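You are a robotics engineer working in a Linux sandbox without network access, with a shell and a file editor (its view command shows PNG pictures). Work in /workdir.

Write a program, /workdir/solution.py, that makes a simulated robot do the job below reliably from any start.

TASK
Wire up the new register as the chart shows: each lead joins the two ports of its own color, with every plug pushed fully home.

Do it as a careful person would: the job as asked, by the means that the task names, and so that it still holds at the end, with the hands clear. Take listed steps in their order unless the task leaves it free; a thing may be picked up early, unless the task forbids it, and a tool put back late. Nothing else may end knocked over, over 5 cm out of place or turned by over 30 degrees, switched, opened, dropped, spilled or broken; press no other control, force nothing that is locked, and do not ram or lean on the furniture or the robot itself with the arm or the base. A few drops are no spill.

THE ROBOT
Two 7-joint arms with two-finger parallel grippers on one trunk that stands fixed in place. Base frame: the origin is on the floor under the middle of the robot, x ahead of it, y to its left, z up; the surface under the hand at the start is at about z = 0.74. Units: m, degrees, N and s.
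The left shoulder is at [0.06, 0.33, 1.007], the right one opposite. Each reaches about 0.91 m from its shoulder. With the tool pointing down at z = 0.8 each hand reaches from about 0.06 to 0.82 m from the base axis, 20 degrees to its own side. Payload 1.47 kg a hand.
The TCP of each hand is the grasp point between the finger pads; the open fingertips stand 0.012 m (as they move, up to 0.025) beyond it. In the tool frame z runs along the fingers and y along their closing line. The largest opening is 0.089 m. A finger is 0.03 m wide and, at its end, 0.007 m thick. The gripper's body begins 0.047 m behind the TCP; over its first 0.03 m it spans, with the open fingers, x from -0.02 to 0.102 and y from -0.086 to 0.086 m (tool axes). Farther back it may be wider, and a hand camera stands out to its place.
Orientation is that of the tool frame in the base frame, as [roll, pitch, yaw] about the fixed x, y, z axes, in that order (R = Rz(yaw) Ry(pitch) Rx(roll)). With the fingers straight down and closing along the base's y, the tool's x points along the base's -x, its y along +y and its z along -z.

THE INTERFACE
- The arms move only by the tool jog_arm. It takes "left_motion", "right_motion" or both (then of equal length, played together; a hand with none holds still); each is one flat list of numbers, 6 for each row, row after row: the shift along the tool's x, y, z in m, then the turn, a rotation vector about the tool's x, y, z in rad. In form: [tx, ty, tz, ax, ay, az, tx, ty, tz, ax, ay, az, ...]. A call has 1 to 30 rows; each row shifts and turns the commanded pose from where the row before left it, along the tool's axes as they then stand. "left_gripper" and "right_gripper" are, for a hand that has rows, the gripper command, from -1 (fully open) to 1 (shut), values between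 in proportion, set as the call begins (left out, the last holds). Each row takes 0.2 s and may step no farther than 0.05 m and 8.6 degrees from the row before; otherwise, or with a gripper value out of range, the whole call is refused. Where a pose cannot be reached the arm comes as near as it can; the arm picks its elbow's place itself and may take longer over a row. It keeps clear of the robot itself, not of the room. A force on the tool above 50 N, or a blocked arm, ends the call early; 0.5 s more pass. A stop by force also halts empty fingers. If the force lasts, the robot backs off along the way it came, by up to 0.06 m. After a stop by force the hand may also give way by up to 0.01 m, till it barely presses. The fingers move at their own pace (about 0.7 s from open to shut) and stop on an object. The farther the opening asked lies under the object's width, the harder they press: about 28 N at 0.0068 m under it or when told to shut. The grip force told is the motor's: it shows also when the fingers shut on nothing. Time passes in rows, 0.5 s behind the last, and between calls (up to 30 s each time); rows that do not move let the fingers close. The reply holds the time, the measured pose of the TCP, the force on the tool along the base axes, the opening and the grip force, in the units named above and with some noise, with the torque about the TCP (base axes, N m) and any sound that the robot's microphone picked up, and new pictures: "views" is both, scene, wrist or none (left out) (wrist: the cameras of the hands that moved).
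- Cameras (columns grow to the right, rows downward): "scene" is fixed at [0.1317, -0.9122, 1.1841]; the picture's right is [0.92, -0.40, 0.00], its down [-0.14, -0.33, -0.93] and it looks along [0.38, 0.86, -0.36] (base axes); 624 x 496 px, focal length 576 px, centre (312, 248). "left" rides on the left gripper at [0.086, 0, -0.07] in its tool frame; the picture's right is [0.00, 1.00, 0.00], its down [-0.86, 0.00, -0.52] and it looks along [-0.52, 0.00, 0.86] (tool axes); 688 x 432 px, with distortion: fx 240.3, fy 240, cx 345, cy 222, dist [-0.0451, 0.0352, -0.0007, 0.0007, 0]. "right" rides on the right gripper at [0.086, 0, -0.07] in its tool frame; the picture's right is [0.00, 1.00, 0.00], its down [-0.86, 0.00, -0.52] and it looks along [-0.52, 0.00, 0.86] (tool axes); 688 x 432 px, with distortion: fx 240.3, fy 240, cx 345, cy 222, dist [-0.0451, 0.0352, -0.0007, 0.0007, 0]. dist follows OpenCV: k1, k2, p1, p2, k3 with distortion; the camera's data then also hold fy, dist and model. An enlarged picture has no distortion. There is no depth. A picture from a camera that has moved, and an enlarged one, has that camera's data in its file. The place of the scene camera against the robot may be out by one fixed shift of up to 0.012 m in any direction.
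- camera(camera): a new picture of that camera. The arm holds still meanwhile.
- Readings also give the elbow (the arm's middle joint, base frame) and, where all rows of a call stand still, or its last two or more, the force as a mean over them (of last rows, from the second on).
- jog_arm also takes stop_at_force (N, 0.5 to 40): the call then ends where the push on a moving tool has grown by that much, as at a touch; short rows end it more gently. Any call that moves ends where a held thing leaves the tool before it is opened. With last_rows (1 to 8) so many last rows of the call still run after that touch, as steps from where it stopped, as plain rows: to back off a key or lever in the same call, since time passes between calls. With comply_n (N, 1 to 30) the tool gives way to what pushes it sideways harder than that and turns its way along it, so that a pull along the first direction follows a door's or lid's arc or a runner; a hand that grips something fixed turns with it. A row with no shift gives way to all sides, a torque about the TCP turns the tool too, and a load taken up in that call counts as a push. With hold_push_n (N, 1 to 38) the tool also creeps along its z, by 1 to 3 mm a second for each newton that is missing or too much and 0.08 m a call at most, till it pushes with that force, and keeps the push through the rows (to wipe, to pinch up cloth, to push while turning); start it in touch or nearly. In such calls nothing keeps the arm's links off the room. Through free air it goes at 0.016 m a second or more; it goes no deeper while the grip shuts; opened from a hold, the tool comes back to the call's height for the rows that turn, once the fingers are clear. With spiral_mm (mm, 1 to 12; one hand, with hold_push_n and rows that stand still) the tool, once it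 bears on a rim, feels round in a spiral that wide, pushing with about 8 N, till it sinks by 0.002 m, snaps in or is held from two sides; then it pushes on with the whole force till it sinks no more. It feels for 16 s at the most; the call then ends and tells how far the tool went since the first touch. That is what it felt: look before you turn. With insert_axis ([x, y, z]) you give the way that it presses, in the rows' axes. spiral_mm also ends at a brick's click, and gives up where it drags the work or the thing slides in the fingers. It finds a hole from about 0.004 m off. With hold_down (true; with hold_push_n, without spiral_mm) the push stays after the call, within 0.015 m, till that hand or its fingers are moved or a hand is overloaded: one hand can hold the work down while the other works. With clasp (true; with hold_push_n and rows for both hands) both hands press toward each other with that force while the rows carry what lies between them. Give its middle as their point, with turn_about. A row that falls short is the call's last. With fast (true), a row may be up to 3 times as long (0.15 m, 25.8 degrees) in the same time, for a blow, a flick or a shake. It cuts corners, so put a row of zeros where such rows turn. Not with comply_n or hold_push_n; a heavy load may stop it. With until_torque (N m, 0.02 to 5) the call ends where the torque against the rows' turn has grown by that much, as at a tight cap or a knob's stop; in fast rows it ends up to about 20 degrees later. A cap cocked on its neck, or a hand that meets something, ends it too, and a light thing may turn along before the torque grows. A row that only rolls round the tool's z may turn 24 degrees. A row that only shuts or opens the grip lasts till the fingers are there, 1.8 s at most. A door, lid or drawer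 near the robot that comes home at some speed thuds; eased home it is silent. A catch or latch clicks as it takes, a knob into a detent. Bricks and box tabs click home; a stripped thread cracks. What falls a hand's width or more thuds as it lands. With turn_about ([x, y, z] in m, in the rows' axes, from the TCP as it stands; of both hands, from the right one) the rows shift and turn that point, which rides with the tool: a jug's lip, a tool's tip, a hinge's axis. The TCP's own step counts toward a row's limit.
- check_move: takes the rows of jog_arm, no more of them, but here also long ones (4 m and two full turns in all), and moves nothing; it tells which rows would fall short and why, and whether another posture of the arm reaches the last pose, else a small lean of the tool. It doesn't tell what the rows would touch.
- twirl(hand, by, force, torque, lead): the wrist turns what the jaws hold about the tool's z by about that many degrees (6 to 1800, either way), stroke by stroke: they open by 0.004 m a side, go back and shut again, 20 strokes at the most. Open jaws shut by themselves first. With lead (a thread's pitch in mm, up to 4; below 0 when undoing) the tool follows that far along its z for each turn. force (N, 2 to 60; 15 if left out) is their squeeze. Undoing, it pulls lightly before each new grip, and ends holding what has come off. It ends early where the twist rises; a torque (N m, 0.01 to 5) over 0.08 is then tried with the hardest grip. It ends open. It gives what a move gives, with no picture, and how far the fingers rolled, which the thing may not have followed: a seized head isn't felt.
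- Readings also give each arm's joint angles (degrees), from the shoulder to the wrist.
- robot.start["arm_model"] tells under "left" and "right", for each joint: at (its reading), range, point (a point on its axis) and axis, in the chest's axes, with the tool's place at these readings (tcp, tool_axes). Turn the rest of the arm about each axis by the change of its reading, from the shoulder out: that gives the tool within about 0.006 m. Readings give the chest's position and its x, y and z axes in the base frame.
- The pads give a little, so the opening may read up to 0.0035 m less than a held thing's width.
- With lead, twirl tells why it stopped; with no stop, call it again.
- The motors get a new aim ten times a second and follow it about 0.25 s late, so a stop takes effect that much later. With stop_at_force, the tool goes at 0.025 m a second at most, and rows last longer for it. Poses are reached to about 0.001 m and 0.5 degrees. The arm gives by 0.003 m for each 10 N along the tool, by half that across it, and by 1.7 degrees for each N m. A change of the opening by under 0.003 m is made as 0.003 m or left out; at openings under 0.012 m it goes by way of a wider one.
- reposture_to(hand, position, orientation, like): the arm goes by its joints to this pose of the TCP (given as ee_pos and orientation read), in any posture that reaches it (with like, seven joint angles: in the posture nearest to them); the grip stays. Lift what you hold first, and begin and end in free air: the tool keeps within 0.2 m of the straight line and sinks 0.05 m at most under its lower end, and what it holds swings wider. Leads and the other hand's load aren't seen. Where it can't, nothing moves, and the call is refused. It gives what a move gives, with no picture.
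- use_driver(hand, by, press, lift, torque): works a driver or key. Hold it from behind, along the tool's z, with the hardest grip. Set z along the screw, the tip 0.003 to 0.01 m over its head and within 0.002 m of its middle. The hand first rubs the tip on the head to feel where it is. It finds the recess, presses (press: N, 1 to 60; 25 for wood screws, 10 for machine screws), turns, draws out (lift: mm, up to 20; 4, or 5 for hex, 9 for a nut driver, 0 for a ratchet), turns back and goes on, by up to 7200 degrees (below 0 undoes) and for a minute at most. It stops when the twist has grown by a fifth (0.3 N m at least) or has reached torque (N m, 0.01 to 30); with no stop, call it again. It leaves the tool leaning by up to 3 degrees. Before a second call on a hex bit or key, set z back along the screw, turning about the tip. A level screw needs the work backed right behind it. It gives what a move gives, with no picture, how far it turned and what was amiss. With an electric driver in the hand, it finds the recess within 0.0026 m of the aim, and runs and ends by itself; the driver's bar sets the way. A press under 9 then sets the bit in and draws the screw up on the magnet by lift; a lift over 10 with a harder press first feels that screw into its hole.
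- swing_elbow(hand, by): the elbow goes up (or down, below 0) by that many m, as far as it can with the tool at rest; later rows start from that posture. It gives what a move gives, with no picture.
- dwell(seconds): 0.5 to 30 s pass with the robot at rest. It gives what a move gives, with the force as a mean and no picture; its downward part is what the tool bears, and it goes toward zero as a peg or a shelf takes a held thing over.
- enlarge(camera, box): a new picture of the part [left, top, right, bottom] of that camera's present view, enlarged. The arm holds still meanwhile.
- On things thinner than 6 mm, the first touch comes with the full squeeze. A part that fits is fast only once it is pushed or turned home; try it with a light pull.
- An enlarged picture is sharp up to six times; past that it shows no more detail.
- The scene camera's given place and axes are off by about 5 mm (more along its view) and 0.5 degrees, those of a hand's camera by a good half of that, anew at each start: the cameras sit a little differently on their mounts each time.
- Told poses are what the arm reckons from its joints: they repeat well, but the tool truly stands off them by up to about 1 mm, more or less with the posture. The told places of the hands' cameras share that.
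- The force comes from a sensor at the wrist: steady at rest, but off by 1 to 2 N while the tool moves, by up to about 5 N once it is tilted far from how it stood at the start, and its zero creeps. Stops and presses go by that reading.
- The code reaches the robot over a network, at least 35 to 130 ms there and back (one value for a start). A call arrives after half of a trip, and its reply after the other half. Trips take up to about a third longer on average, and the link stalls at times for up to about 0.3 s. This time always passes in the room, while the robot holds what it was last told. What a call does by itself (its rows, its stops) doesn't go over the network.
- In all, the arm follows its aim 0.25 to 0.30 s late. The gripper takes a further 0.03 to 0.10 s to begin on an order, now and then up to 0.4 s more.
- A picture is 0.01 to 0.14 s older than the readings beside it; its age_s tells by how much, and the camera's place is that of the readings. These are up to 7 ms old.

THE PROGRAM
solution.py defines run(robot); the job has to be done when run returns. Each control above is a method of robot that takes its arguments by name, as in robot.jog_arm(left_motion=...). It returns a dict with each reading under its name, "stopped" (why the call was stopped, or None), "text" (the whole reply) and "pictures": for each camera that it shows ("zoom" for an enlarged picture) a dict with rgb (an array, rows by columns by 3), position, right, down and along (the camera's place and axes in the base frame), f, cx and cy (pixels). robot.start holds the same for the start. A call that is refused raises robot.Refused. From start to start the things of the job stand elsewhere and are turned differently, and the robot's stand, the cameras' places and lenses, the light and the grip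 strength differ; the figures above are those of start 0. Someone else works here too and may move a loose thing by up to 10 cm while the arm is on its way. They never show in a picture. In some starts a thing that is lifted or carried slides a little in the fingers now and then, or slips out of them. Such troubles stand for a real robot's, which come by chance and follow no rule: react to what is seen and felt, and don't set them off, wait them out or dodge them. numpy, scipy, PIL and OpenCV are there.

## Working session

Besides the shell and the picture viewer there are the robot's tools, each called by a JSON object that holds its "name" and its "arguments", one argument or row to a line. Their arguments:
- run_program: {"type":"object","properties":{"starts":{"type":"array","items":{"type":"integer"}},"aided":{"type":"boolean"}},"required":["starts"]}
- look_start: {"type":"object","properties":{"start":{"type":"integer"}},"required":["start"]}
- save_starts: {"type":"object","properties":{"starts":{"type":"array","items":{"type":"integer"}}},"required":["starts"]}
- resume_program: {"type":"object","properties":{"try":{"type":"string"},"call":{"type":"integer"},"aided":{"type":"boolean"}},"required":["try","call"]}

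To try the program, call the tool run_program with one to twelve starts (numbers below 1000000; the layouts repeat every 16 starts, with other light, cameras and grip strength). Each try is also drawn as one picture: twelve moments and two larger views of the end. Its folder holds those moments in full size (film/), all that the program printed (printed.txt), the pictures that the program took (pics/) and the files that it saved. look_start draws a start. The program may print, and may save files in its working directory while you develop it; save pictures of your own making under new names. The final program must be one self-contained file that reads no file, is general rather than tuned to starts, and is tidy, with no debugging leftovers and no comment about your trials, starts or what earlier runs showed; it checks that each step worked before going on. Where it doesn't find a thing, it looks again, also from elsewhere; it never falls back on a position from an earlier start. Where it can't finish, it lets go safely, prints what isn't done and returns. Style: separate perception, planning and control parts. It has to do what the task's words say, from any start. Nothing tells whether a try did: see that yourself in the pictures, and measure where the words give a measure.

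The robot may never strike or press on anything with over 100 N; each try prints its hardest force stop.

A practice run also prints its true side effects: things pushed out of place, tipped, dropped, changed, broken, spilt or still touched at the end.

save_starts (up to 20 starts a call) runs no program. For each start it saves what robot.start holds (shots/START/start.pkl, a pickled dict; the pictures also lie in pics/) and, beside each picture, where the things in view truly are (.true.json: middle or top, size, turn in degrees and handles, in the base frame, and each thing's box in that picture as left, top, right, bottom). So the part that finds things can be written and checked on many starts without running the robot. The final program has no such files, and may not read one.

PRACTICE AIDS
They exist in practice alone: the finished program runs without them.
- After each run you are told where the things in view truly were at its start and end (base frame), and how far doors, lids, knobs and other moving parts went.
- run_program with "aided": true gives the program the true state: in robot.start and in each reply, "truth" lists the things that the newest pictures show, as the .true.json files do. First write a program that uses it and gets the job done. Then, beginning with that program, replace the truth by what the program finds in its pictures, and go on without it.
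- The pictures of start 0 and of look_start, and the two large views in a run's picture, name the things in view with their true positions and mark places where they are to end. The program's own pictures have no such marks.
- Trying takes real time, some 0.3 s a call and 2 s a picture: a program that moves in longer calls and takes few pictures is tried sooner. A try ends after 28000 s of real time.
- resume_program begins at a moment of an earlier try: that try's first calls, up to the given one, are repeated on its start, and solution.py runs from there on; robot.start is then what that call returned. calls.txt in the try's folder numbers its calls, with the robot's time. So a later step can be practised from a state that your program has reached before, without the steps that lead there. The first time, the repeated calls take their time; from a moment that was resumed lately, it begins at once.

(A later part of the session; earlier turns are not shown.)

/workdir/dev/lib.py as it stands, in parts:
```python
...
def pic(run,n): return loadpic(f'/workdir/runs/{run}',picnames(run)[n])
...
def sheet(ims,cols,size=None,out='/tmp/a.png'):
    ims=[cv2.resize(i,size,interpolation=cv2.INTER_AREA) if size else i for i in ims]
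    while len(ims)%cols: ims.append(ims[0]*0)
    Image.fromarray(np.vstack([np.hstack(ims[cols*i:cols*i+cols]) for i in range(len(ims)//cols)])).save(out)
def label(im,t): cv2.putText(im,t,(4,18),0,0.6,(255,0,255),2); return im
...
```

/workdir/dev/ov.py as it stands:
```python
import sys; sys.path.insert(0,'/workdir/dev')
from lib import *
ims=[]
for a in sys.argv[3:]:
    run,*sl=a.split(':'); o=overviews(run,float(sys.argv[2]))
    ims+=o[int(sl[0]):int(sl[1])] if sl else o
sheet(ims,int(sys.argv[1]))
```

View /tmp/a.png

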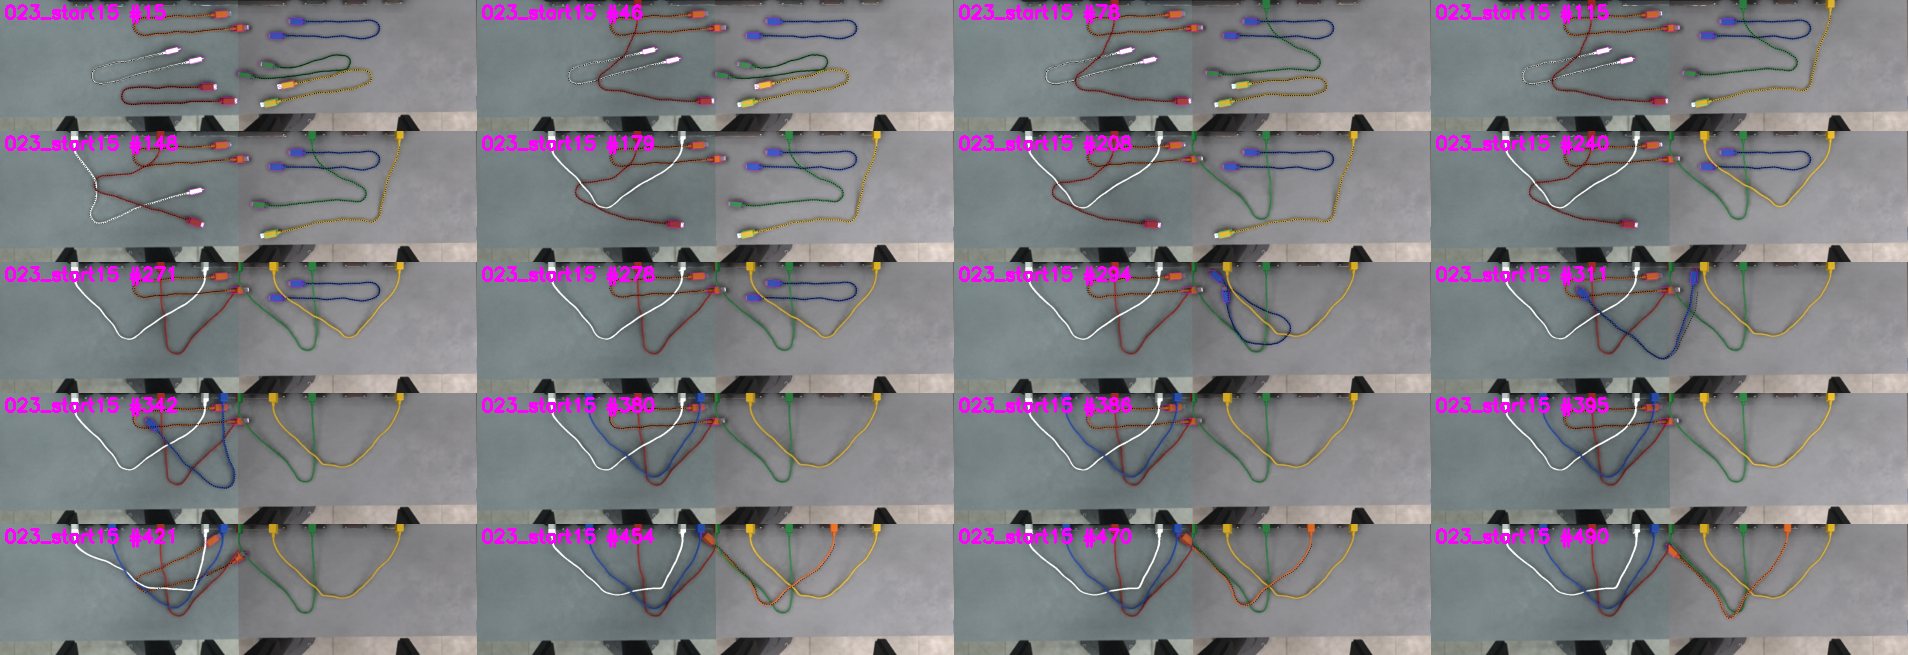

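```bash
cd /workdir; python dev/ov.py 4 0.37 023_start3; cp /tmp/a.png /tmp/a3.png; python dev/ov.py 4 0.37 023_start4; cp /tmp/a.png /tmp/a4.png; python dev/ov.py 4 0.37 023_start1; cp /tmp/a.png /tmp/a1.png
```

```text
(no output)
```

View /tmp/a3.png

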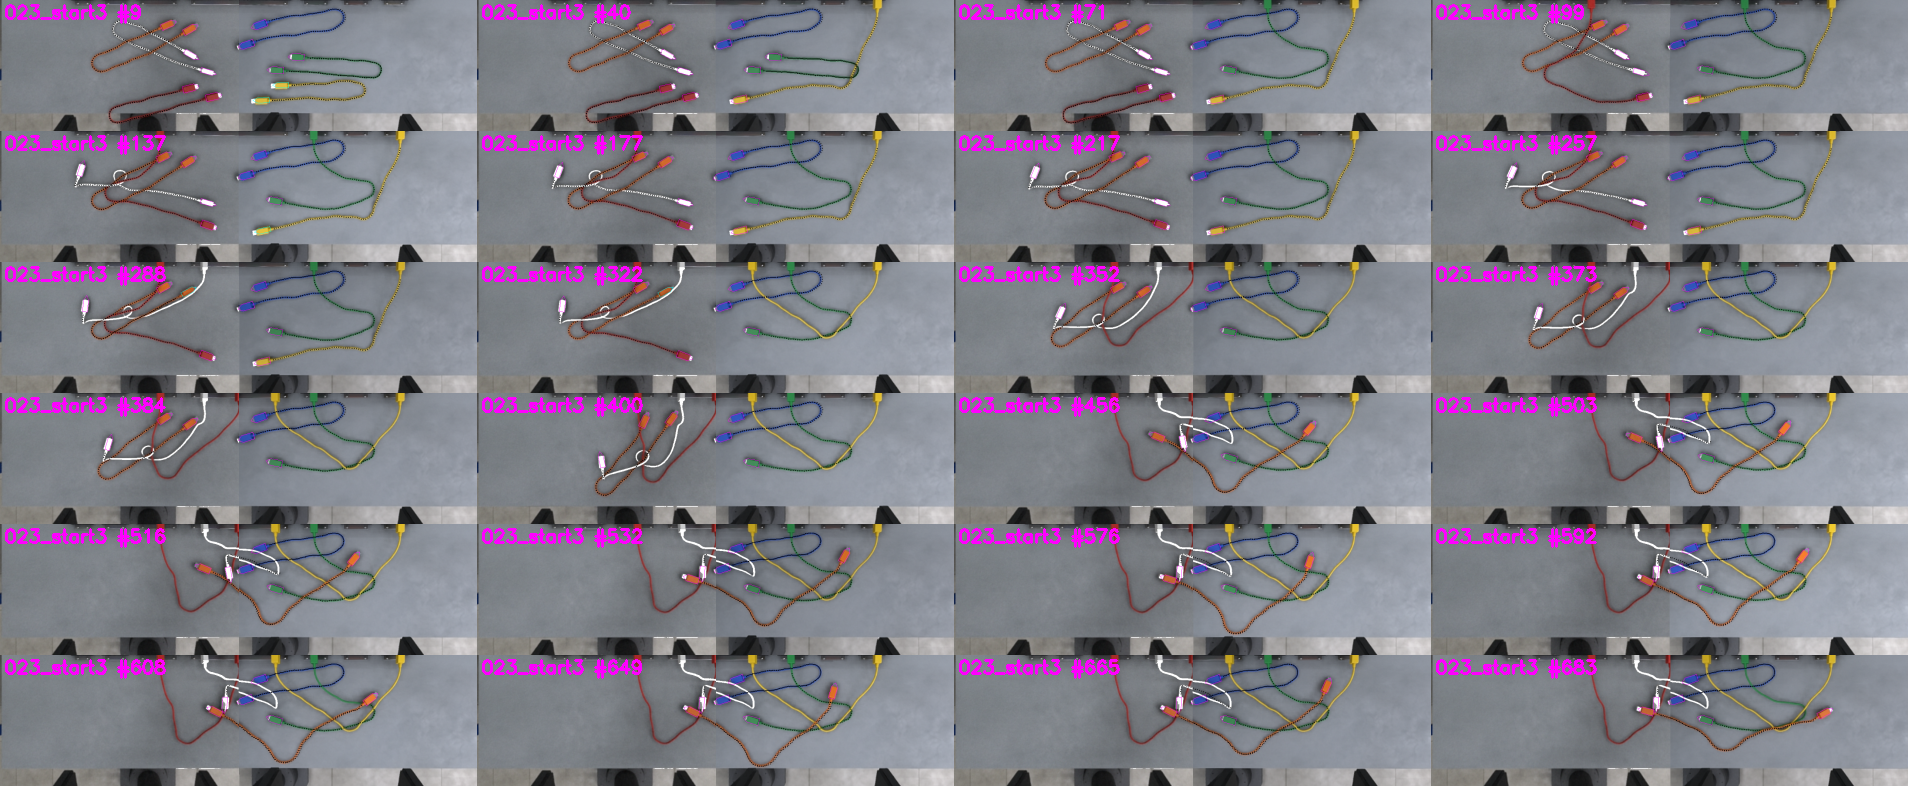

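View /tmp/a4.png

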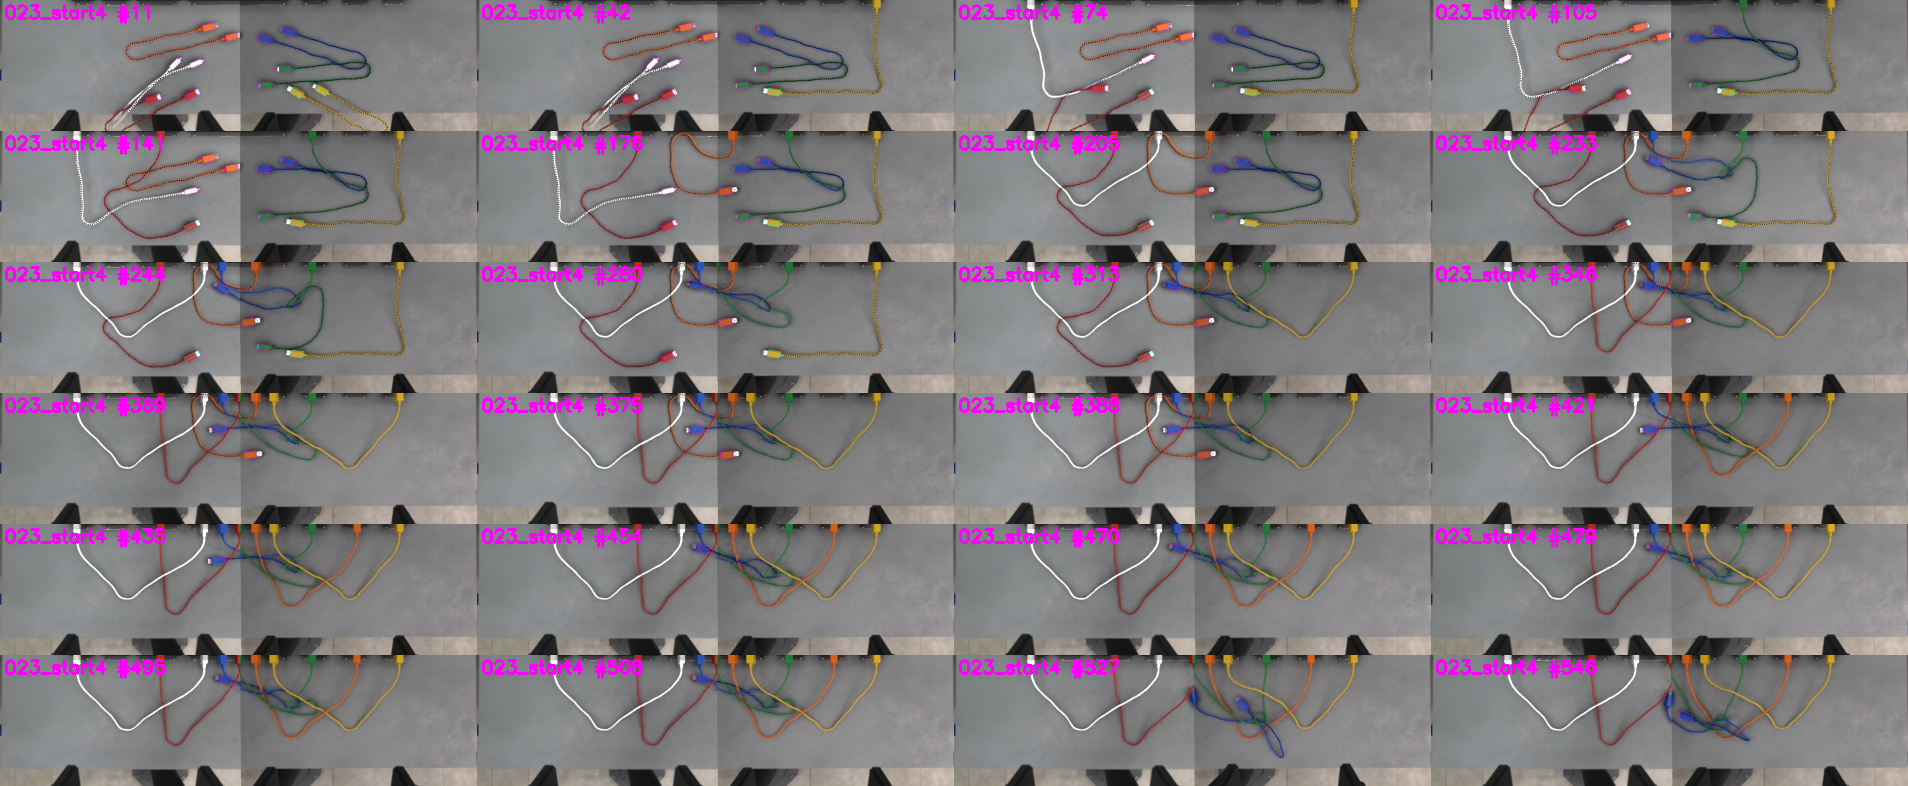

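View /tmp/a1.png

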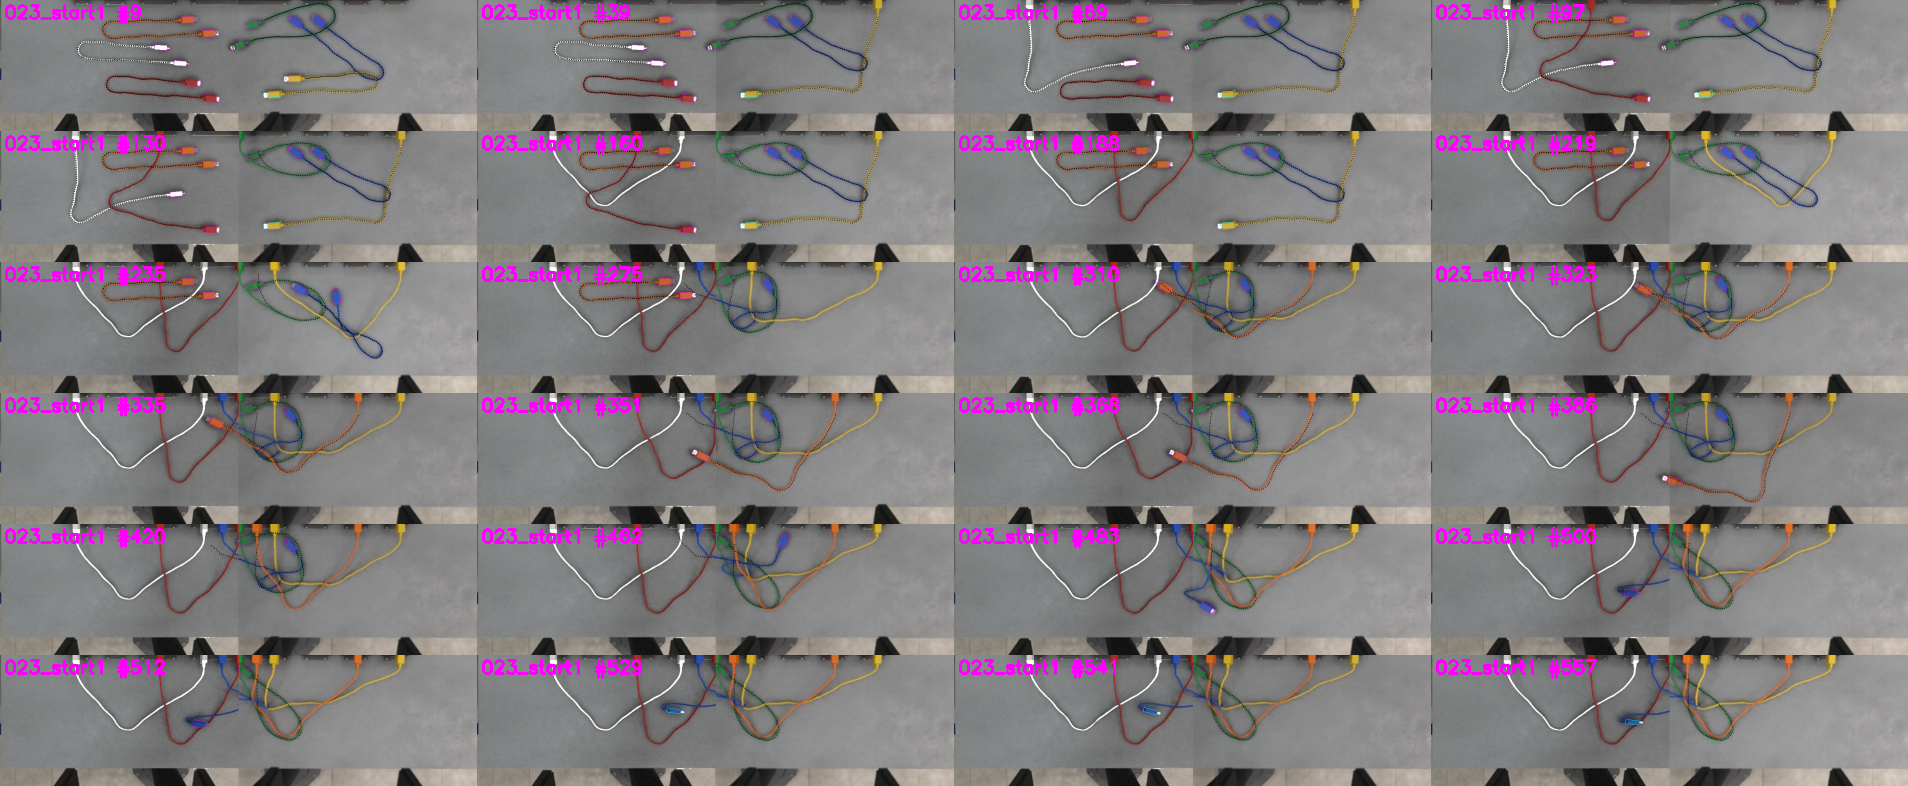

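```bash
cd /workdir; stat -c '%y %n' solution.py runs/023_start*/log.txt runs/023_start*/pics/000_scene.png 2>/dev/null | cut -c12-19,36-; nproc; awk '/#99 /,/#137 /' runs/023_start3/log.txt | cut -c1-230 | grep -v check
```

```text
17:24:08 solution.py
18:28:17 runs/023_start1/log.txt
18:22:56 runs/023_start15/log.txt
18:36:49 runs/023_start3/log.txt
18:22:53 runs/023_start4/log.txt
00:00:00 runs/023_start1/pics/000_scene.png
00:00:00 runs/023_start15/pics/000_scene.png
00:00:00 runs/023_start3/pics/000_scene.png
00:00:00 runs/023_start4/pics/000_scene.png
2
   #99 camera {'camera': 'right'} [(432, 688, 3)]
look_over_table:  (0.5s)
loose_plugs: red[436.0, -125.0]h-77 green[509.0, -299.0]h79 blue[579.0, -223.0]h107 blue[632.0, -255.0]h108 orange[618.0, -63.0]h-60 orange[630.0, -4.0]h-66 yellow[430.0, -266.0]h103 white[552.0, -65.0]h-119 white[504.0, -116.0]h-
choose_job: left white[552.0, -65.0]h-119 body[555.0, -61.0] t5 c0.00 -> Insertion [684.0, 225.0]h-0 turns 61 119 cost 0.56 (0.1s)
   #101 t169.5 jog12 L [555.7, -60.5, 833.6] [-179.9, 5.1, 60.8] F[-0.1, -0.1, 0.0] w22.8 q[22.0, 40.0, 19.0, 85.0, -9.0, 56.0, 103.0] R [320.2, -500.7, 1008.4] [179.7, 0.2, 0.2] F[-0.3, 0.2, 0.4] w88.9 q[-15.0, -34.0, -14.0, 140.
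   #102 enlarge {'camera': 'left', 'box': [262, 124, 429, 257]} [(433, 688, 3)]
look_at_grip: white[552.0, -66.0]h-120 obs 0.00 moved [0.3, 0.5, 0.0] [0.0, 0.0, -0.7] (0.3s)
   #103 t170.9 jog1 L [555.6, -59.2, 800.5] [-179.9, 5.1, 60.2] F[-0.2, -0.2, -0.8] w22.8   
   #104 t172.9 jog1 L [556.2, -60.4, 767.0] [180.0, 5.1, 60.3] F[-0.2, -0.4, -0.3] w22.8 {'stop_at_force': 4.0}  
   #105 t174.8 jog2 L [556.6, -60.7, 767.3] [179.6, 5.0, 60.2] F[-0.7, 0.5, 1.1] w12.9 q[23.0, 46.0, 17.0, 87.0, -10.0, 48.0, 102.0] {'left_gripper': 1.0}  
take_hold: w 0.0129 z 0.7673 [-4.7, -0.0, 21.3] [-180.0, -5.0, -180.0] (0.0s)
   #106 t178.0 jog2 L [556.4, -60.7, 832.2] [179.6, 5.0, 60.3] F[-0.2, 0.6, -0.3] w12.9 q[22.0, 40.0, 20.0, 85.0, -10.0, 56.0, 102.0] {'stop_at_force': 6.0}  
   #107 t198.2 jog20 L [647.9, 224.8, 795.6] [-179.9, 4.8, 179.8] F[-0.2, -0.3, 0.2] w13.3 q[40.0, 39.0, -34.0, 101.0, 28.0, 44.0, 172.0] {'stop_at_force': 6.0}  
   #108 enlarge {'camera': 'left', 'box': [306, 229, 387, 360]} [(433, 688, 3)]
measure_held_plug: [0.2, -0.1, 0.0] [0.0, 0.0, 0.0] (0.1s)
measure_port: [1.0, 0.7, 0.0] [0.0, 0.0, 0.0] at [701.1, 225.2, 775.7] [0.0, 0.0, -0.2] (0.1s)
   #109 t199.7 jog1 L [661.4, 225.6, 796.6] [-179.9, 4.8, 179.7] F[-0.3, -0.2, -0.1] w13.3 {'stop_at_force': 4.0}  
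   #110 t200.5 jog1 L [666.2, 225.4, 796.5] [179.8, 5.3, 179.7] F[-0.3, 0.1, 0.0] w13.3 {'stop_at_force': 4.0}  
   #111 t201.3 jog1 L [667.4, 225.9, 796.2] [179.8, 5.3, -179.8] F[0.0, -0.3, -0.1] w13.3   
   #112 t202.1 jog1 L [669.0, 224.9, 796.4] [-180.0, 4.9, 179.9] F[-0.6, 0.8, 0.5] w12.9   
   #113 t202.9 jog1 L [669.7, 224.9, 796.3] [-180.0, 4.9, 179.9] F[-2.5, 0.0, 0.1] w12.9   
   #114 t203.7 jog1 L [670.2, 224.8, 796.3] [-180.0, 4.7, 179.8] F[-6.0, -0.4, 1.7] w12.9   
   #115 t204.5 jog1 L [670.3, 224.9, 796.3] [180.0, 4.4, 179.9] F[-7.8, -0.3, 1.3] w12.9   
   #116 t205.6 jog1 L [670.3, 224.9, 796.3] [-180.0, 4.6, 179.8] F[-16.0, 0.9, 4.4] w12.9   
   #117 t206.6 jog1 L [669.9, 224.9, 797.8] [180.0, 5.5, 179.8] F[-0.7, -0.1, -1.4] w12.9   
push_home: False white tip [1.2, -0.5, 1.6] (0.0s)
   #118 t207.4 jog1 L [647.5, 225.3, 797.5] [179.9, 5.2, 179.8] F[-0.2, -0.2, -0.2] w12.9   
   #119 enlarge {'camera': 'left', 'box': [306, 229, 387, 357]} [(433, 688, 3)]
measure_held_plug: [-0.9, -0.2, 0.0] [0.0, 0.0, 0.0] (0.0s)
measure_port: [-0.6, -0.2, 0.0] [0.0, 0.0, 0.0] at [700.5, 224.9, 775.7] [0.0, 0.0, -0.2] (0.1s)
   #120 t208.8 jog1 L [662.1, 225.7, 794.9] [-179.7, 4.8, 179.8] F[-0.3, -0.2, 0.1] w12.9 {'stop_at_force': 4.0}  
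   #121 t209.6 jog1 L [667.0, 225.9, 796.8] [179.8, 4.9, 179.8] F[-0.4, 0.3, -0.5] w12.9 {'stop_at_force': 4.0}  
   #122 t216.7 jog10 L [676.7, 225.1, 800.0] [179.7, -0.8, -179.8] F[-0.7, -0.3, -0.7] w12.9 q[34.0, 46.0, -33.0, 85.0, 27.0, 58.0, 174.0] {'hold_push_n': 25, 'spiral_mm': 4, 'insert_axis': [-0.9963450178632233, 0.0004492953004405
feel_home: False (0.0s)
   #123 t217.5 jog1 L [649.6, 226.5, 796.4] [-179.9, 4.8, 179.8] F[-0.6, 0.5, 0.2] w12.9   
   #124 enlarge {'camera': 'left', 'box': [305, 228, 387, 358]} [(433, 688, 3)]
measure_held_plug: [0.7, -0.1, 0.0] [0.0, 0.0, 0.0] (0.1s)
measure_port: [-0.1, 0.3, 0.0] [0.0, 0.0, 0.0] at [700.4, 225.3, 775.7] [0.0, 0.0, -0.2] (0.1s)
   #125 t218.8 jog1 L [660.7, 225.3, 795.6] [-180.0, 4.7, 179.8] F[0.0, -0.3, 0.2] w12.9 {'stop_at_force': 4.0}  
   #126 t219.6 jog1 L [665.9, 225.4, 797.2] [179.7, 5.4, 179.8] F[-0.6, -0.2, -0.3] w12.9 {'stop_at_force': 4.0}  
   #127 t227.2 jog10 L [676.8, 225.3, 800.0] [179.6, -0.5, -180.0] F[-1.8, 0.1, 0.1] w12.9 q[34.0, 46.0, -33.0, 85.0, 27.0, 57.0, 174.0] {'hold_push_n': 25, 'spiral_mm': 4, 'insert_axis': [-0.9955616864942198, 0.000254702641441729
feel_home: False (0.0s)
   #128 t227.9 jog1 L [648.1, 226.2, 795.8] [-179.9, 5.2, -179.9] F[-0.5, 0.2, 0.3] w12.9   
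   #129 t230.9 jog2 L [590.0, 225.8, 795.5] [-179.9, 5.2, -179.9] F[0.0, 0.0, -0.3] w12.9 q[49.0, 31.0, -39.0, 116.0, 30.0, 38.0, 171.0] {'stop_at_force': 6.0}  
   #130 t232.4 jog1 L [590.1, 226.5, 772.4] [-179.9, 5.1, -180.0] F[-0.2, -0.1, 0.4] w12.9 {'stop_at_force': 4.0}  
   #131 t233.6 jog2 L [590.2, 226.4, 771.2] [-179.9, 5.1, -179.9] F[-0.6, -0.3, 0.4] w22.8 q[47.0, 34.0, -37.0, 116.0, 32.0, 36.0, 169.0] {'left_gripper': 0.485}  
   #132 t235.7 jog1 L [587.1, 225.9, 806.4] [-179.9, 5.1, -179.9] F[-0.3, 0.1, -0.4] w22.8 {'stop_at_force': 12.0}  
   #133 t245.0 jog6 L [587.4, 226.5, 1020.4] [-179.9, 5.2, -179.9] F[0.0, 0.2, 0.0] w22.8 q[76.0, 22.0, -75.0, 100.0, 22.0, 70.0, 176.0] {'stop_at_force': 4.0}  
do_job: SETBACK the plug did not go in
   #134 t251.0 jog27 L [500.2, 72.3, 1009.5] [-179.9, -16.2, -0.5] F[-0.5, 0.1, 0.3] w88.9 q[84.0, -5.0, -49.0, 118.0, -16.0, 53.0, 43.0] R [500.4, -466.5, 1008.8] [179.8, -16.0, -0.3] F[-0.4, -0.2, 0.3] w88.9 q[-6.0, -14.0, -12.0
   #135 t253.3 rep0 L [501.4, 72.8, 1009.5] [179.8, -16.0, -0.2] F[-0.5, -0.5, -0.3] w88.9 q[13.0, -4.0, 20.0, 118.0, -9.0, 52.0, 38.0] {'hand': 'left', 'position': [0.5013618507637454, 0.0728976276745592, 1.0090068686840559], 'or
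   #136 camera {'camera': 'left'} [(432, 688, 3)]
   #137 camera {'camera': 'right'} [(432, 688, 3)]
```

```bash
cd /workdir; cat dev/lib.py; ls runs/023_start3 runs/023_start3/pics | head -20; sed -n '122p;127p' runs/023_start3/calls.txt | cut -c1-400; grep -E "push_home|feel_home|measure_|^choose_job" runs/023_start3/log.txt | cut -c1-150 | sed -n '13,75p'
```

```text
import glob, pickle, json, time, sys, types
_src=''.join(open(f).read() for f in sorted(glob.glob('/workdir/src/*.py')))
open('/workdir/dev/main.py','w').write(_src)
sys.path.insert(0,'/workdir/dev')
from main import *
import main
from PIL import Image
def toolpose(st,side): return Pose(np.array(st[side+'_ee_pos']),Rotation.from_euler('xyz',st[side+'_orientation'],degrees=True).as_matrix())
def loadpic(run,name):
    p=json.load(open(f'{run}/pics/{name}.json'))
    p={k:(np.array(v) if isinstance(v,list) else v) for k,v in p.items()}
    p['rgb']=np.array(Image.open(f'{run}/pics/{name}.png').convert('RGB'))
    return p
def mapimage(tables):
    ims=[]
    for t in tables:
        cells=grid(*[np.arange(n)*t.CELL for n in t.seen.shape])
        P=t.frame.apply(cells); ims.append((sample(t.view.rgb,t.view.project(P)),np.linalg.norm(P-t.view.origin,axis=2)+10*~t.view.shows(t.view.project(P)),t.masks['white']))
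    k=np.argmin([i[1] for i in ims],0)
    im=np.choose(k[...,None],[i[0] for i in ims]); w=np.choose(k,[i[2] for i in ims])
    im=np.clip(im*130/np.median(im),0,255); im[w>0.5]=(255,255,255)
    return np.ascontiguousarray(im.astype('u1'))
def drawplugs(im,t,plugs):
    for p in plugs:
        c=lambda P:(t.frame.local(P)[...,1::-1]/t.CELL).round().astype(np.int32)
        w=p.section[0]/2
        cv2.polylines(im,[c(p.pose.apply([[-.016,-w,0],[.016,-w,0],[.028,0,0],[.016,w,0],[-.016,w,0]]))],True,(0,255,255) if p.on_side else (255,0,255),1)
        if p.cable is not None:
            for q in c(p.cable): cv2.circle(im,tuple(q),1,(0,0,0),-1)
    return im
import re, os
def picnames(run):
    """my call number -> picture name"""
    ns=[int(m.group(1)) for m in re.finditer(r'#(\d+) (camera|enlarge)',open(f'/workdir/runs/{run}/log.txt').read())]
    fs=sorted((os.path.basename(f)[:-4] for f in glob.glob(f'/workdir/runs/{run}/pics/*.png') if not os.path.basename(f).startswith('000')),key=lambda n:int(n.split('_')[0]))
    return dict(zip(ns,fs))
def pic(run,n): return loadpic(f'/workdir/runs/{run}',picnames(run)[n])
def dump(run): return pickle.load(open(f'/workdir/runs/{run}/dump.pkl','rb'))
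def sheet(ims,cols,size=None,out='/tmp/a.png'):
    ims=[cv2.resize(i,size,interpolation=cv2.INTER_AREA) if size else i for i in ims]
    while len(ims)%cols: ims.append(ims[0]*0)
    Image.fromarray(np.vstack([np.hstack(ims[cols*i:cols*i+cols]) for i in range(len(ims)//cols)])).save(out)
def label(im,t): cv2.putText(im,t,(4,18),0,0.6,(255,0,255),2); return im
def overviews(run,scale=0.6):
    D=dump(run); S=[d for k,n,d in D if k=='survey'][0]; row=Pose(*S['row']); ports=[Port(c,Pose(p,R)) for c,p,R in S['ports']]
    ims=[]
    for k,n,d in D:
        if k=='loose_plugs':
            T=[TableMap(View(pic(run,n-1+i),*S['cal'][c]),row,ports) for i,c in enumerate(SIDES)]
            pl=[Plug(c,Pose(p,R),o,cable=cb) for c,p,R,o,cb in d['plugs']]
            im=np.ascontiguousarray(drawplugs(mapimage(T),T[0],pl)[::-1,::-1])
            ims.append(label(cv2.resize(im,None,fx=scale,fy=scale,interpolation=cv2.INTER_AREA),f'{run} #{n}'))
    return ims
def scene(run,n):
    D=dump(run); S=[d for k,m,d in D if k=='survey'][0]; row=Pose(*S['row']); ports=[Port(c,Pose(p,R)) for c,p,R in S['ports']]
    d=[d for k,m,d in D if k=='loose_plugs' and m==n][0]
    for p,f in zip(ports,d['filled']): p.filled=f
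    return row,ports,map_table([View(pic(run,n-1+i),*S['cal'][c]) for i,c in enumerate(SIDES)],row,ports)
def rounds(run): return [m for k,m,d in dump(run) if k=='loose_plugs']
def pl(p): return f"{p.colour}{(p.pose.p[:2]*1000).round().astype(int).tolist()}h{p.pose.yaw:.0f}{'SIDE'*p.on_side}{'HIDDEN'*p.is_hidden}"
def jb(j): return 'None' if j is None else f"{j.side} {pl(j.plug)} {'CABLE' if j.grip.is_on_cable else 'body'}{(j.grip.spot.p[:2]*1000).round()} t{j.grip.tilt:.0f}{' rev'*j.grip.is_reversed} c{j.grip.cost:.2f} -> {type(j).__name__} {(j.target.p[:2]*1000).round()}h{j.target.yaw:.0f} turns {j.reaching_turn:.0f} {j.carrying_turn:.0f} cost {j.cost:.2f}"
runs/023_start3:
calls.txt
dump.pkl
film
film.png
log.txt
pics
printed.txt
solution.py

runs/023_start3/pics:
000_left.json
000_left.png
000_right.json
000_right.png
000_scene.json
000_scene.png
002_zoom.json
002_zoom.png
003_zoom.json
122 216.7 s jog_arm
127 227.2 s jog_arm
choose_job: left white[552.0, -65.0]h-119 body[555.0, -61.0] t5 c0.00 -> Insertion [684.0, 225.0]h-0 turns 61 119 cost 0.56 (0.1s)
measure_held_plug: [0.2, -0.1, 0.0] [0.0, 0.0, 0.0] (0.1s)
measure_port: [1.0, 0.7, 0.0] [0.0, 0.0, 0.0] at [701.1, 225.2, 775.7] [0.0, 0.0, -0.2] (0.1s)
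push_home: False white tip [1.2, -0.5, 1.6] (0.0s)
measure_held_plug: [-0.9, -0.2, 0.0] [0.0, 0.0, 0.0] (0.0s)
measure_port: [-0.6, -0.2, 0.0] [0.0, 0.0, 0.0] at [700.5, 224.9, 775.7] [0.0, 0.0, -0.2] (0.1s)
feel_home: False (0.0s)
measure_held_plug: [0.7, -0.1, 0.0] [0.0, 0.0, 0.0] (0.1s)
measure_port: [-0.1, 0.3, 0.0] [0.0, 0.0, 0.0] at [700.4, 225.3, 775.7] [0.0, 0.0, -0.2] (0.1s)
feel_home: False (0.0s)
choose_job: left white[594.0, 228.0]h-18 body[589.0, 230.0] t5 c0.00 -> Insertion [684.0, 225.0]h-0 turns -198 18 cost 0.33 (0.1s)
measure_held_plug: [-3.1, 0.1, 0.0] [0.0, 0.0, 0.0] (0.1s)
measure_port: [0.4, -0.1, 0.0] [0.0, 0.0, 0.0] at [700.8, 225.2, 775.7] [0.0, 0.0, -0.2] (0.1s)
push_home: False white tip [3.3, 0.3, 2.1] (0.0s)
measure_held_plug: [-0.3, -0.2, 0.0] [0.0, 0.0, 0.0] (0.1s)
measure_port: [-0.0, -0.1, 0.0] [0.0, 0.0, 0.0] at [700.7, 225.1, 775.7] [0.0, 0.0, -0.2] (0.1s)
feel_home: False (0.0s)
measure_held_plug: [-1.4, 0.4, -0.0] [0.0, 0.0, 0.0] (0.1s)
measure_port: [-0.6, 0.1, 0.0] [0.0, 0.0, 0.0] at [700.1, 225.2, 775.7] [0.0, 0.0, -0.2] (0.1s)
feel_home: False (0.0s)
choose_job: left white[589.0, 226.0]h-22 body[585.0, 228.0] t5 c0.00 -> Insertion [684.0, 225.0]h-0 turns -201 21 cost 0.39 (0.1s)
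measure_held_plug: [-3.5, -0.1, -0.0] [0.0, 0.0, 0.0] (0.1s)
measure_port: [0.7, -0.0, 0.0] [0.0, 0.0, 0.0] at [700.8, 225.2, 775.7] [0.0, 0.0, -0.2] (0.1s)
push_home: False white tip [3.2, 0.6, 2.5] (0.0s)
measure_held_plug: [-1.0, -0.1, 0.0] [0.0, 0.0, 0.0] (0.1s)
measure_port: [-0.6, -0.1, 0.0] [0.0, 0.0, 0.0] at [700.2, 225.1, 775.7] [0.0, 0.0, -0.2] (0.1s)
feel_home: False (0.0s)
measure_held_plug: [0.5, -0.6, 0.0] [0.0, 0.0, 0.0] (0.1s)
measure_port: [0.5, -0.1, 0.0] [0.0, 0.0, 0.0] at [700.8, 224.9, 775.7] [0.0, 0.0, -0.2] (0.1s)
feel_home: False (0.0s)
choose_job: left white[587.0, 227.0]h-21 body[583.0, 229.0] t5 c0.00 -> Insertion [685.0, 225.0]h-0 turns -201 21 cost 0.39 (0.1s)
measure_held_plug: [-2.4, -0.1, 0.0] [0.0, 0.0, 0.0] (0.0s)
measure_port: [0.3, 0.1, 0.0] [0.0, 0.0, 0.0] at [701.0, 225.0, 775.7] [0.0, 0.0, -0.2] (0.1s)
push_home: False white tip [3.2, 0.4, 2.6] (0.0s)
measure_held_plug: [-0.2, -0.2, 0.0] [0.0, 0.0, 0.0] (0.1s)
measure_port: [-0.4, 0.1, 0.0] [0.0, 0.0, 0.0] at [700.6, 225.1, 775.7] [0.0, 0.0, -0.2] (0.1s)
feel_home: False (0.0s)
measure_held_plug: [-0.4, -0.2, 0.0] [0.0, 0.0, 0.0] (0.1s)
measure_port: [0.0, -0.0, 0.0] [0.0, 0.0, 0.0] at [700.6, 225.1, 775.7] [0.0, 0.0, -0.2] (0.1s)
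feel_home: False (0.0s)
choose_job: right white[506.0, -111.0]h-106 body[507.0, -106.0] t5 c0.00 -> Insertion [683.0, -92.0]h-0 turns 74 106 cost 0.17 (0.1s)
measure_held_plug: [-0.4, -0.2, 0.0] [0.0, 0.0, 0.0] (0.1s)
measure_port: [-0.3, 0.4, 0.0] [0.0, 0.0, 0.0] at [699.0, -91.4, 775.7] [0.0, 0.0, -0.2] (0.1s)
push_home: True white tip [10.0, 0.5, -0.1] (0.0s)
choose_job: right yellow[430.0, -266.0]h104 body[431.0, -271.0] t5 c0.00 -> Insertion [683.0, -311.0]h-0 turns -76 -104 cost 0.46 (0.1s)
measure_held_plug: [-0.7, -0.3, 0.0] [0.0, 0.0, 0.0] (0.0s)
measure_port: [0.1, 0.3, 0.0] [0.0, 0.0, 0.0] at [698.8, -311.1, 775.7] [0.0, 0.0, -0.2] (0.1s)
push_home: True yellow tip [13.1, -0.1, 0.1] (0.1s)
choose_job: right red[446.0, -109.0]h-110 body[447.0, -104.0] t5 c0.00 -> Insertion [683.0, -180.0]h-0 turns 70 110 cost 0.07 (0.1s)
measure_held_plug: [0.4, -0.3, 0.0] [0.0, 0.0, 0.0] (0.0s)
measure_port: [0.4, 0.6, 0.0] [0.0, 0.0, 0.0] at [699.4, -179.2, 775.7] [0.0, 0.0, -0.2] (0.1s)
push_home: True red tip [9.5, 0.2, 0.0] (0.0s)
choose_job: right orange[618.0, -64.0]h-56 body[615.0, -60.0] t5 c0.07 -> Insertion [682.0, -515.0]h-0 turns 124 56 cost 0.41 (0.1s)
choose_job: left white[561.0, 155.0]h-17 body[557.0, 156.0] t5 c0.00 -> Insertion [685.0, 225.0]h-0 turns -196 16 cost 0.20 (0.1s)
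choose_job: left orange[629.0, 5.0]h-57 CABLE[594.0, 57.0] t0 rev c0.46 -> PlugMove [609.0, -25.0]h-34 turns -54 23 cost 0.02 (0.1s)
choose_job: right orange[627.0, -77.0]h-37 body[623.0, -74.0] t5 c0.00 -> Insertion [682.0, -515.0]h-0 turns 143 37 cost 0.43 (0.1s)
measure_held_plug: None (0.0s)
measure_port: [0.7, 0.1, 0.0] [0.0, 0.0, 0.0] at [698.8, -515.5, 775.7] [0.0, 0.0, -0.2] (0.1s)
push_home: False orange tip [18.2, -0.6, 7.1] (0.0s)
measure_held_plug: None (0.1s)
measure_port: [0.3, -0.1, 0.0] [0.0, 0.0, 0.0] at [699.1, -515.6, 775.7] [0.0, 0.0, -0.2] (0.1s)
feel_home: False (0.0s)
measure_held_plug: None (0.0s)
```

```bash
cd /workdir; cat > /tmp/v.py <<'E'
import sys; sys.path.insert(0,'/workdir/dev')
from lib import *
run=sys.argv[1]; cols=int(sys.argv[2]); ns=[int(a) for a in sys.argv[3:]]
ims=[label(np.ascontiguousarray(cv2.resize(pic(run,n)['rgb'],(516,324))),f'#{n}') for n in ns]
sheet(ims,cols)
E
grep -nE "enlarge" runs/023_start3/log.txt | awk '{print $2}' | tr '\n' ' ' | cut -c1-400; awk '/right orange\[627.0, -77/,/push_home/' runs/023_start3/log.txt | cut -c1-150 | grep -v check | head -24; python /tmp/v.py 023_start3 3 108 119 124
```

```text
#2 #3 #12 #18 #43 #49 #74 #80 #102 #108 #119 #124 #140 #146 #159 #164 #180 #186 #199 #204 #220 #226 #239 #244 #260 #266 #291 #297 #325 #331 #355 #376 #390 #403 #416 #434 #439 #459 #465 #485 #490 #509 #522 #535 #541 #558 #563 #582 #598 #611 #617 #631 #636 #655 #671 #689 
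choose_job: right orange[627.0, -77.0]h-37 body[623.0, -74.0] t5 c0.00 -> Insertion [682.0, -515.0]h-0 turns 143 37 cost 0.43 (0.1s)
   #402 t759.4 jog23 L [320.5, 500.6, 1008.0] [-179.8, -0.1, -0.1] F[0.0, -0.5, 0.4] w88.9 q[-27.0, -33.0, -5.0, 140.0, -3.0, 73.0, -30.0] R [623.7, -
   #403 enlarge {'camera': 'right', 'box': [259, 123, 428, 259]} [(433, 688, 3)]
look_at_grip: orange[626.0, -79.0]h-35 obs 0.02 moved [0.4, -1.9, 0.0] [0.0, 0.0, 2.3] (0.5s)
   #404 t760.8 jog1 R [620.8, -74.9, 803.8] [179.7, 5.1, 145.2] F[-1.1, 0.4, 1.3] w27.0   
   #405 t763.0 jog1 R [619.1, -75.5, 769.3] [-179.9, 5.1, 145.2] F[-1.1, 0.7, 1.7] w27.0 {'stop_at_force': 4.0}  stopped in row 1 (right hand): the fo
   #406 t764.1 jog1 R [620.2, -74.9, 769.3] [-179.8, 5.1, 145.2] F[-1.8, 0.5, 2.7] w27.0 {'stop_at_force': 4.0}  stopped in row 1 (right hand): the fo
   #407 t765.2 jog1 R [620.2, -74.9, 769.4] [-179.8, 5.1, 145.2] F[-1.4, 0.4, 2.0] w27.0 {'stop_at_force': 4.0}  stopped in row 1 (right hand): the fo
   #408 t766.3 jog1 R [620.2, -74.9, 769.4] [-179.8, 5.1, 145.2] F[-1.6, 0.5, 2.1] w27.0 {'stop_at_force': 4.0}  stopped in row 1 (right hand): the fo
   #409 t767.1 jog1 R [620.2, -74.9, 769.4] [-179.9, 5.1, 145.2] F[-1.5, 0.5, 1.9] w27.0   
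   #410 t768.3 jog2 R [619.6, -74.9, 769.6] [-179.8, 5.0, 145.2] F[-2.4, 0.4, 1.1] w17.1 q[34.0, 41.0, -9.0, 94.0, 2.0, 43.0, -120.0] {'right_gripper'
take_hold: w 0.0171 z 0.7696 [-5.7, 0.0, 23.2] [-180.0, -5.0, -180.0] (0.0s)
   #411 t770.7 jog2 R [617.4, -74.0, 804.1] [-179.8, 4.5, 145.4] F[-3.0, 1.6, -0.9] w17.1 q[33.0, 37.0, -9.0, 94.0, 2.0, 48.0, -121.0] {'stop_at_force
   #412 t771.7 jog1 R [617.3, -74.6, 806.0] [-179.9, 4.7, 145.3] F[-1.8, 0.9, 0.2] w17.1 {'stop_at_force': 6.0}  stopped in row 1 (right hand): the fo
   #413 t773.1 jog1 R [617.4, -74.7, 812.4] [-179.8, 4.2, 145.6] F[-2.3, 1.0, 0.2] w17.9 {'stop_at_force': 6.0}  stopped in row 1 (right hand): the fo
   #414 t774.6 jog1 R [619.9, -75.6, 832.6] [-179.7, 5.1, 145.2] F[-2.0, 1.7, -3.0] w16.7 {'stop_at_force': 6.0}  
   #415 t797.0 jog17 R [642.5, -514.8, 802.3] [-179.6, 5.3, 179.7] F[-1.3, 0.6, 0.6] w17.5 q[-55.0, 46.0, 46.0, 96.0, -40.0, 50.0, -174.0] {'stop_at_f
   #416 enlarge {'camera': 'right', 'box': [305, 228, 385, 351]} [(433, 688, 3)]
measure_held_plug: None (0.0s)
measure_port: [0.7, 0.1, 0.0] [0.0, 0.0, 0.0] at [698.8, -515.5, 775.7] [0.0, 0.0, -0.2] (0.1s)
   #417 t798.4 jog1 R [655.1, -515.5, 797.9] [179.8, 5.0, 179.6] F[-1.4, 0.8, 0.4] w17.5 {'stop_at_force': 4.0}  
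   #418 t799.2 jog1 R [659.0, -515.6, 798.2] [179.8, 5.0, 179.6] F[-1.3, 0.6, 0.3] w17.5 {'stop_at_force': 4.0}  
   #419 t800.0 jog1 R [660.8, -514.9, 798.4] [-179.7, 4.9, -179.8] F[-1.3, 0.9, 0.3] w17.5   
   #420 t800.8 jog1 R [662.3, -515.0, 798.5] [-179.7, 4.9, -179.8] F[-1.2, 0.9, 0.2] w17.5   
```

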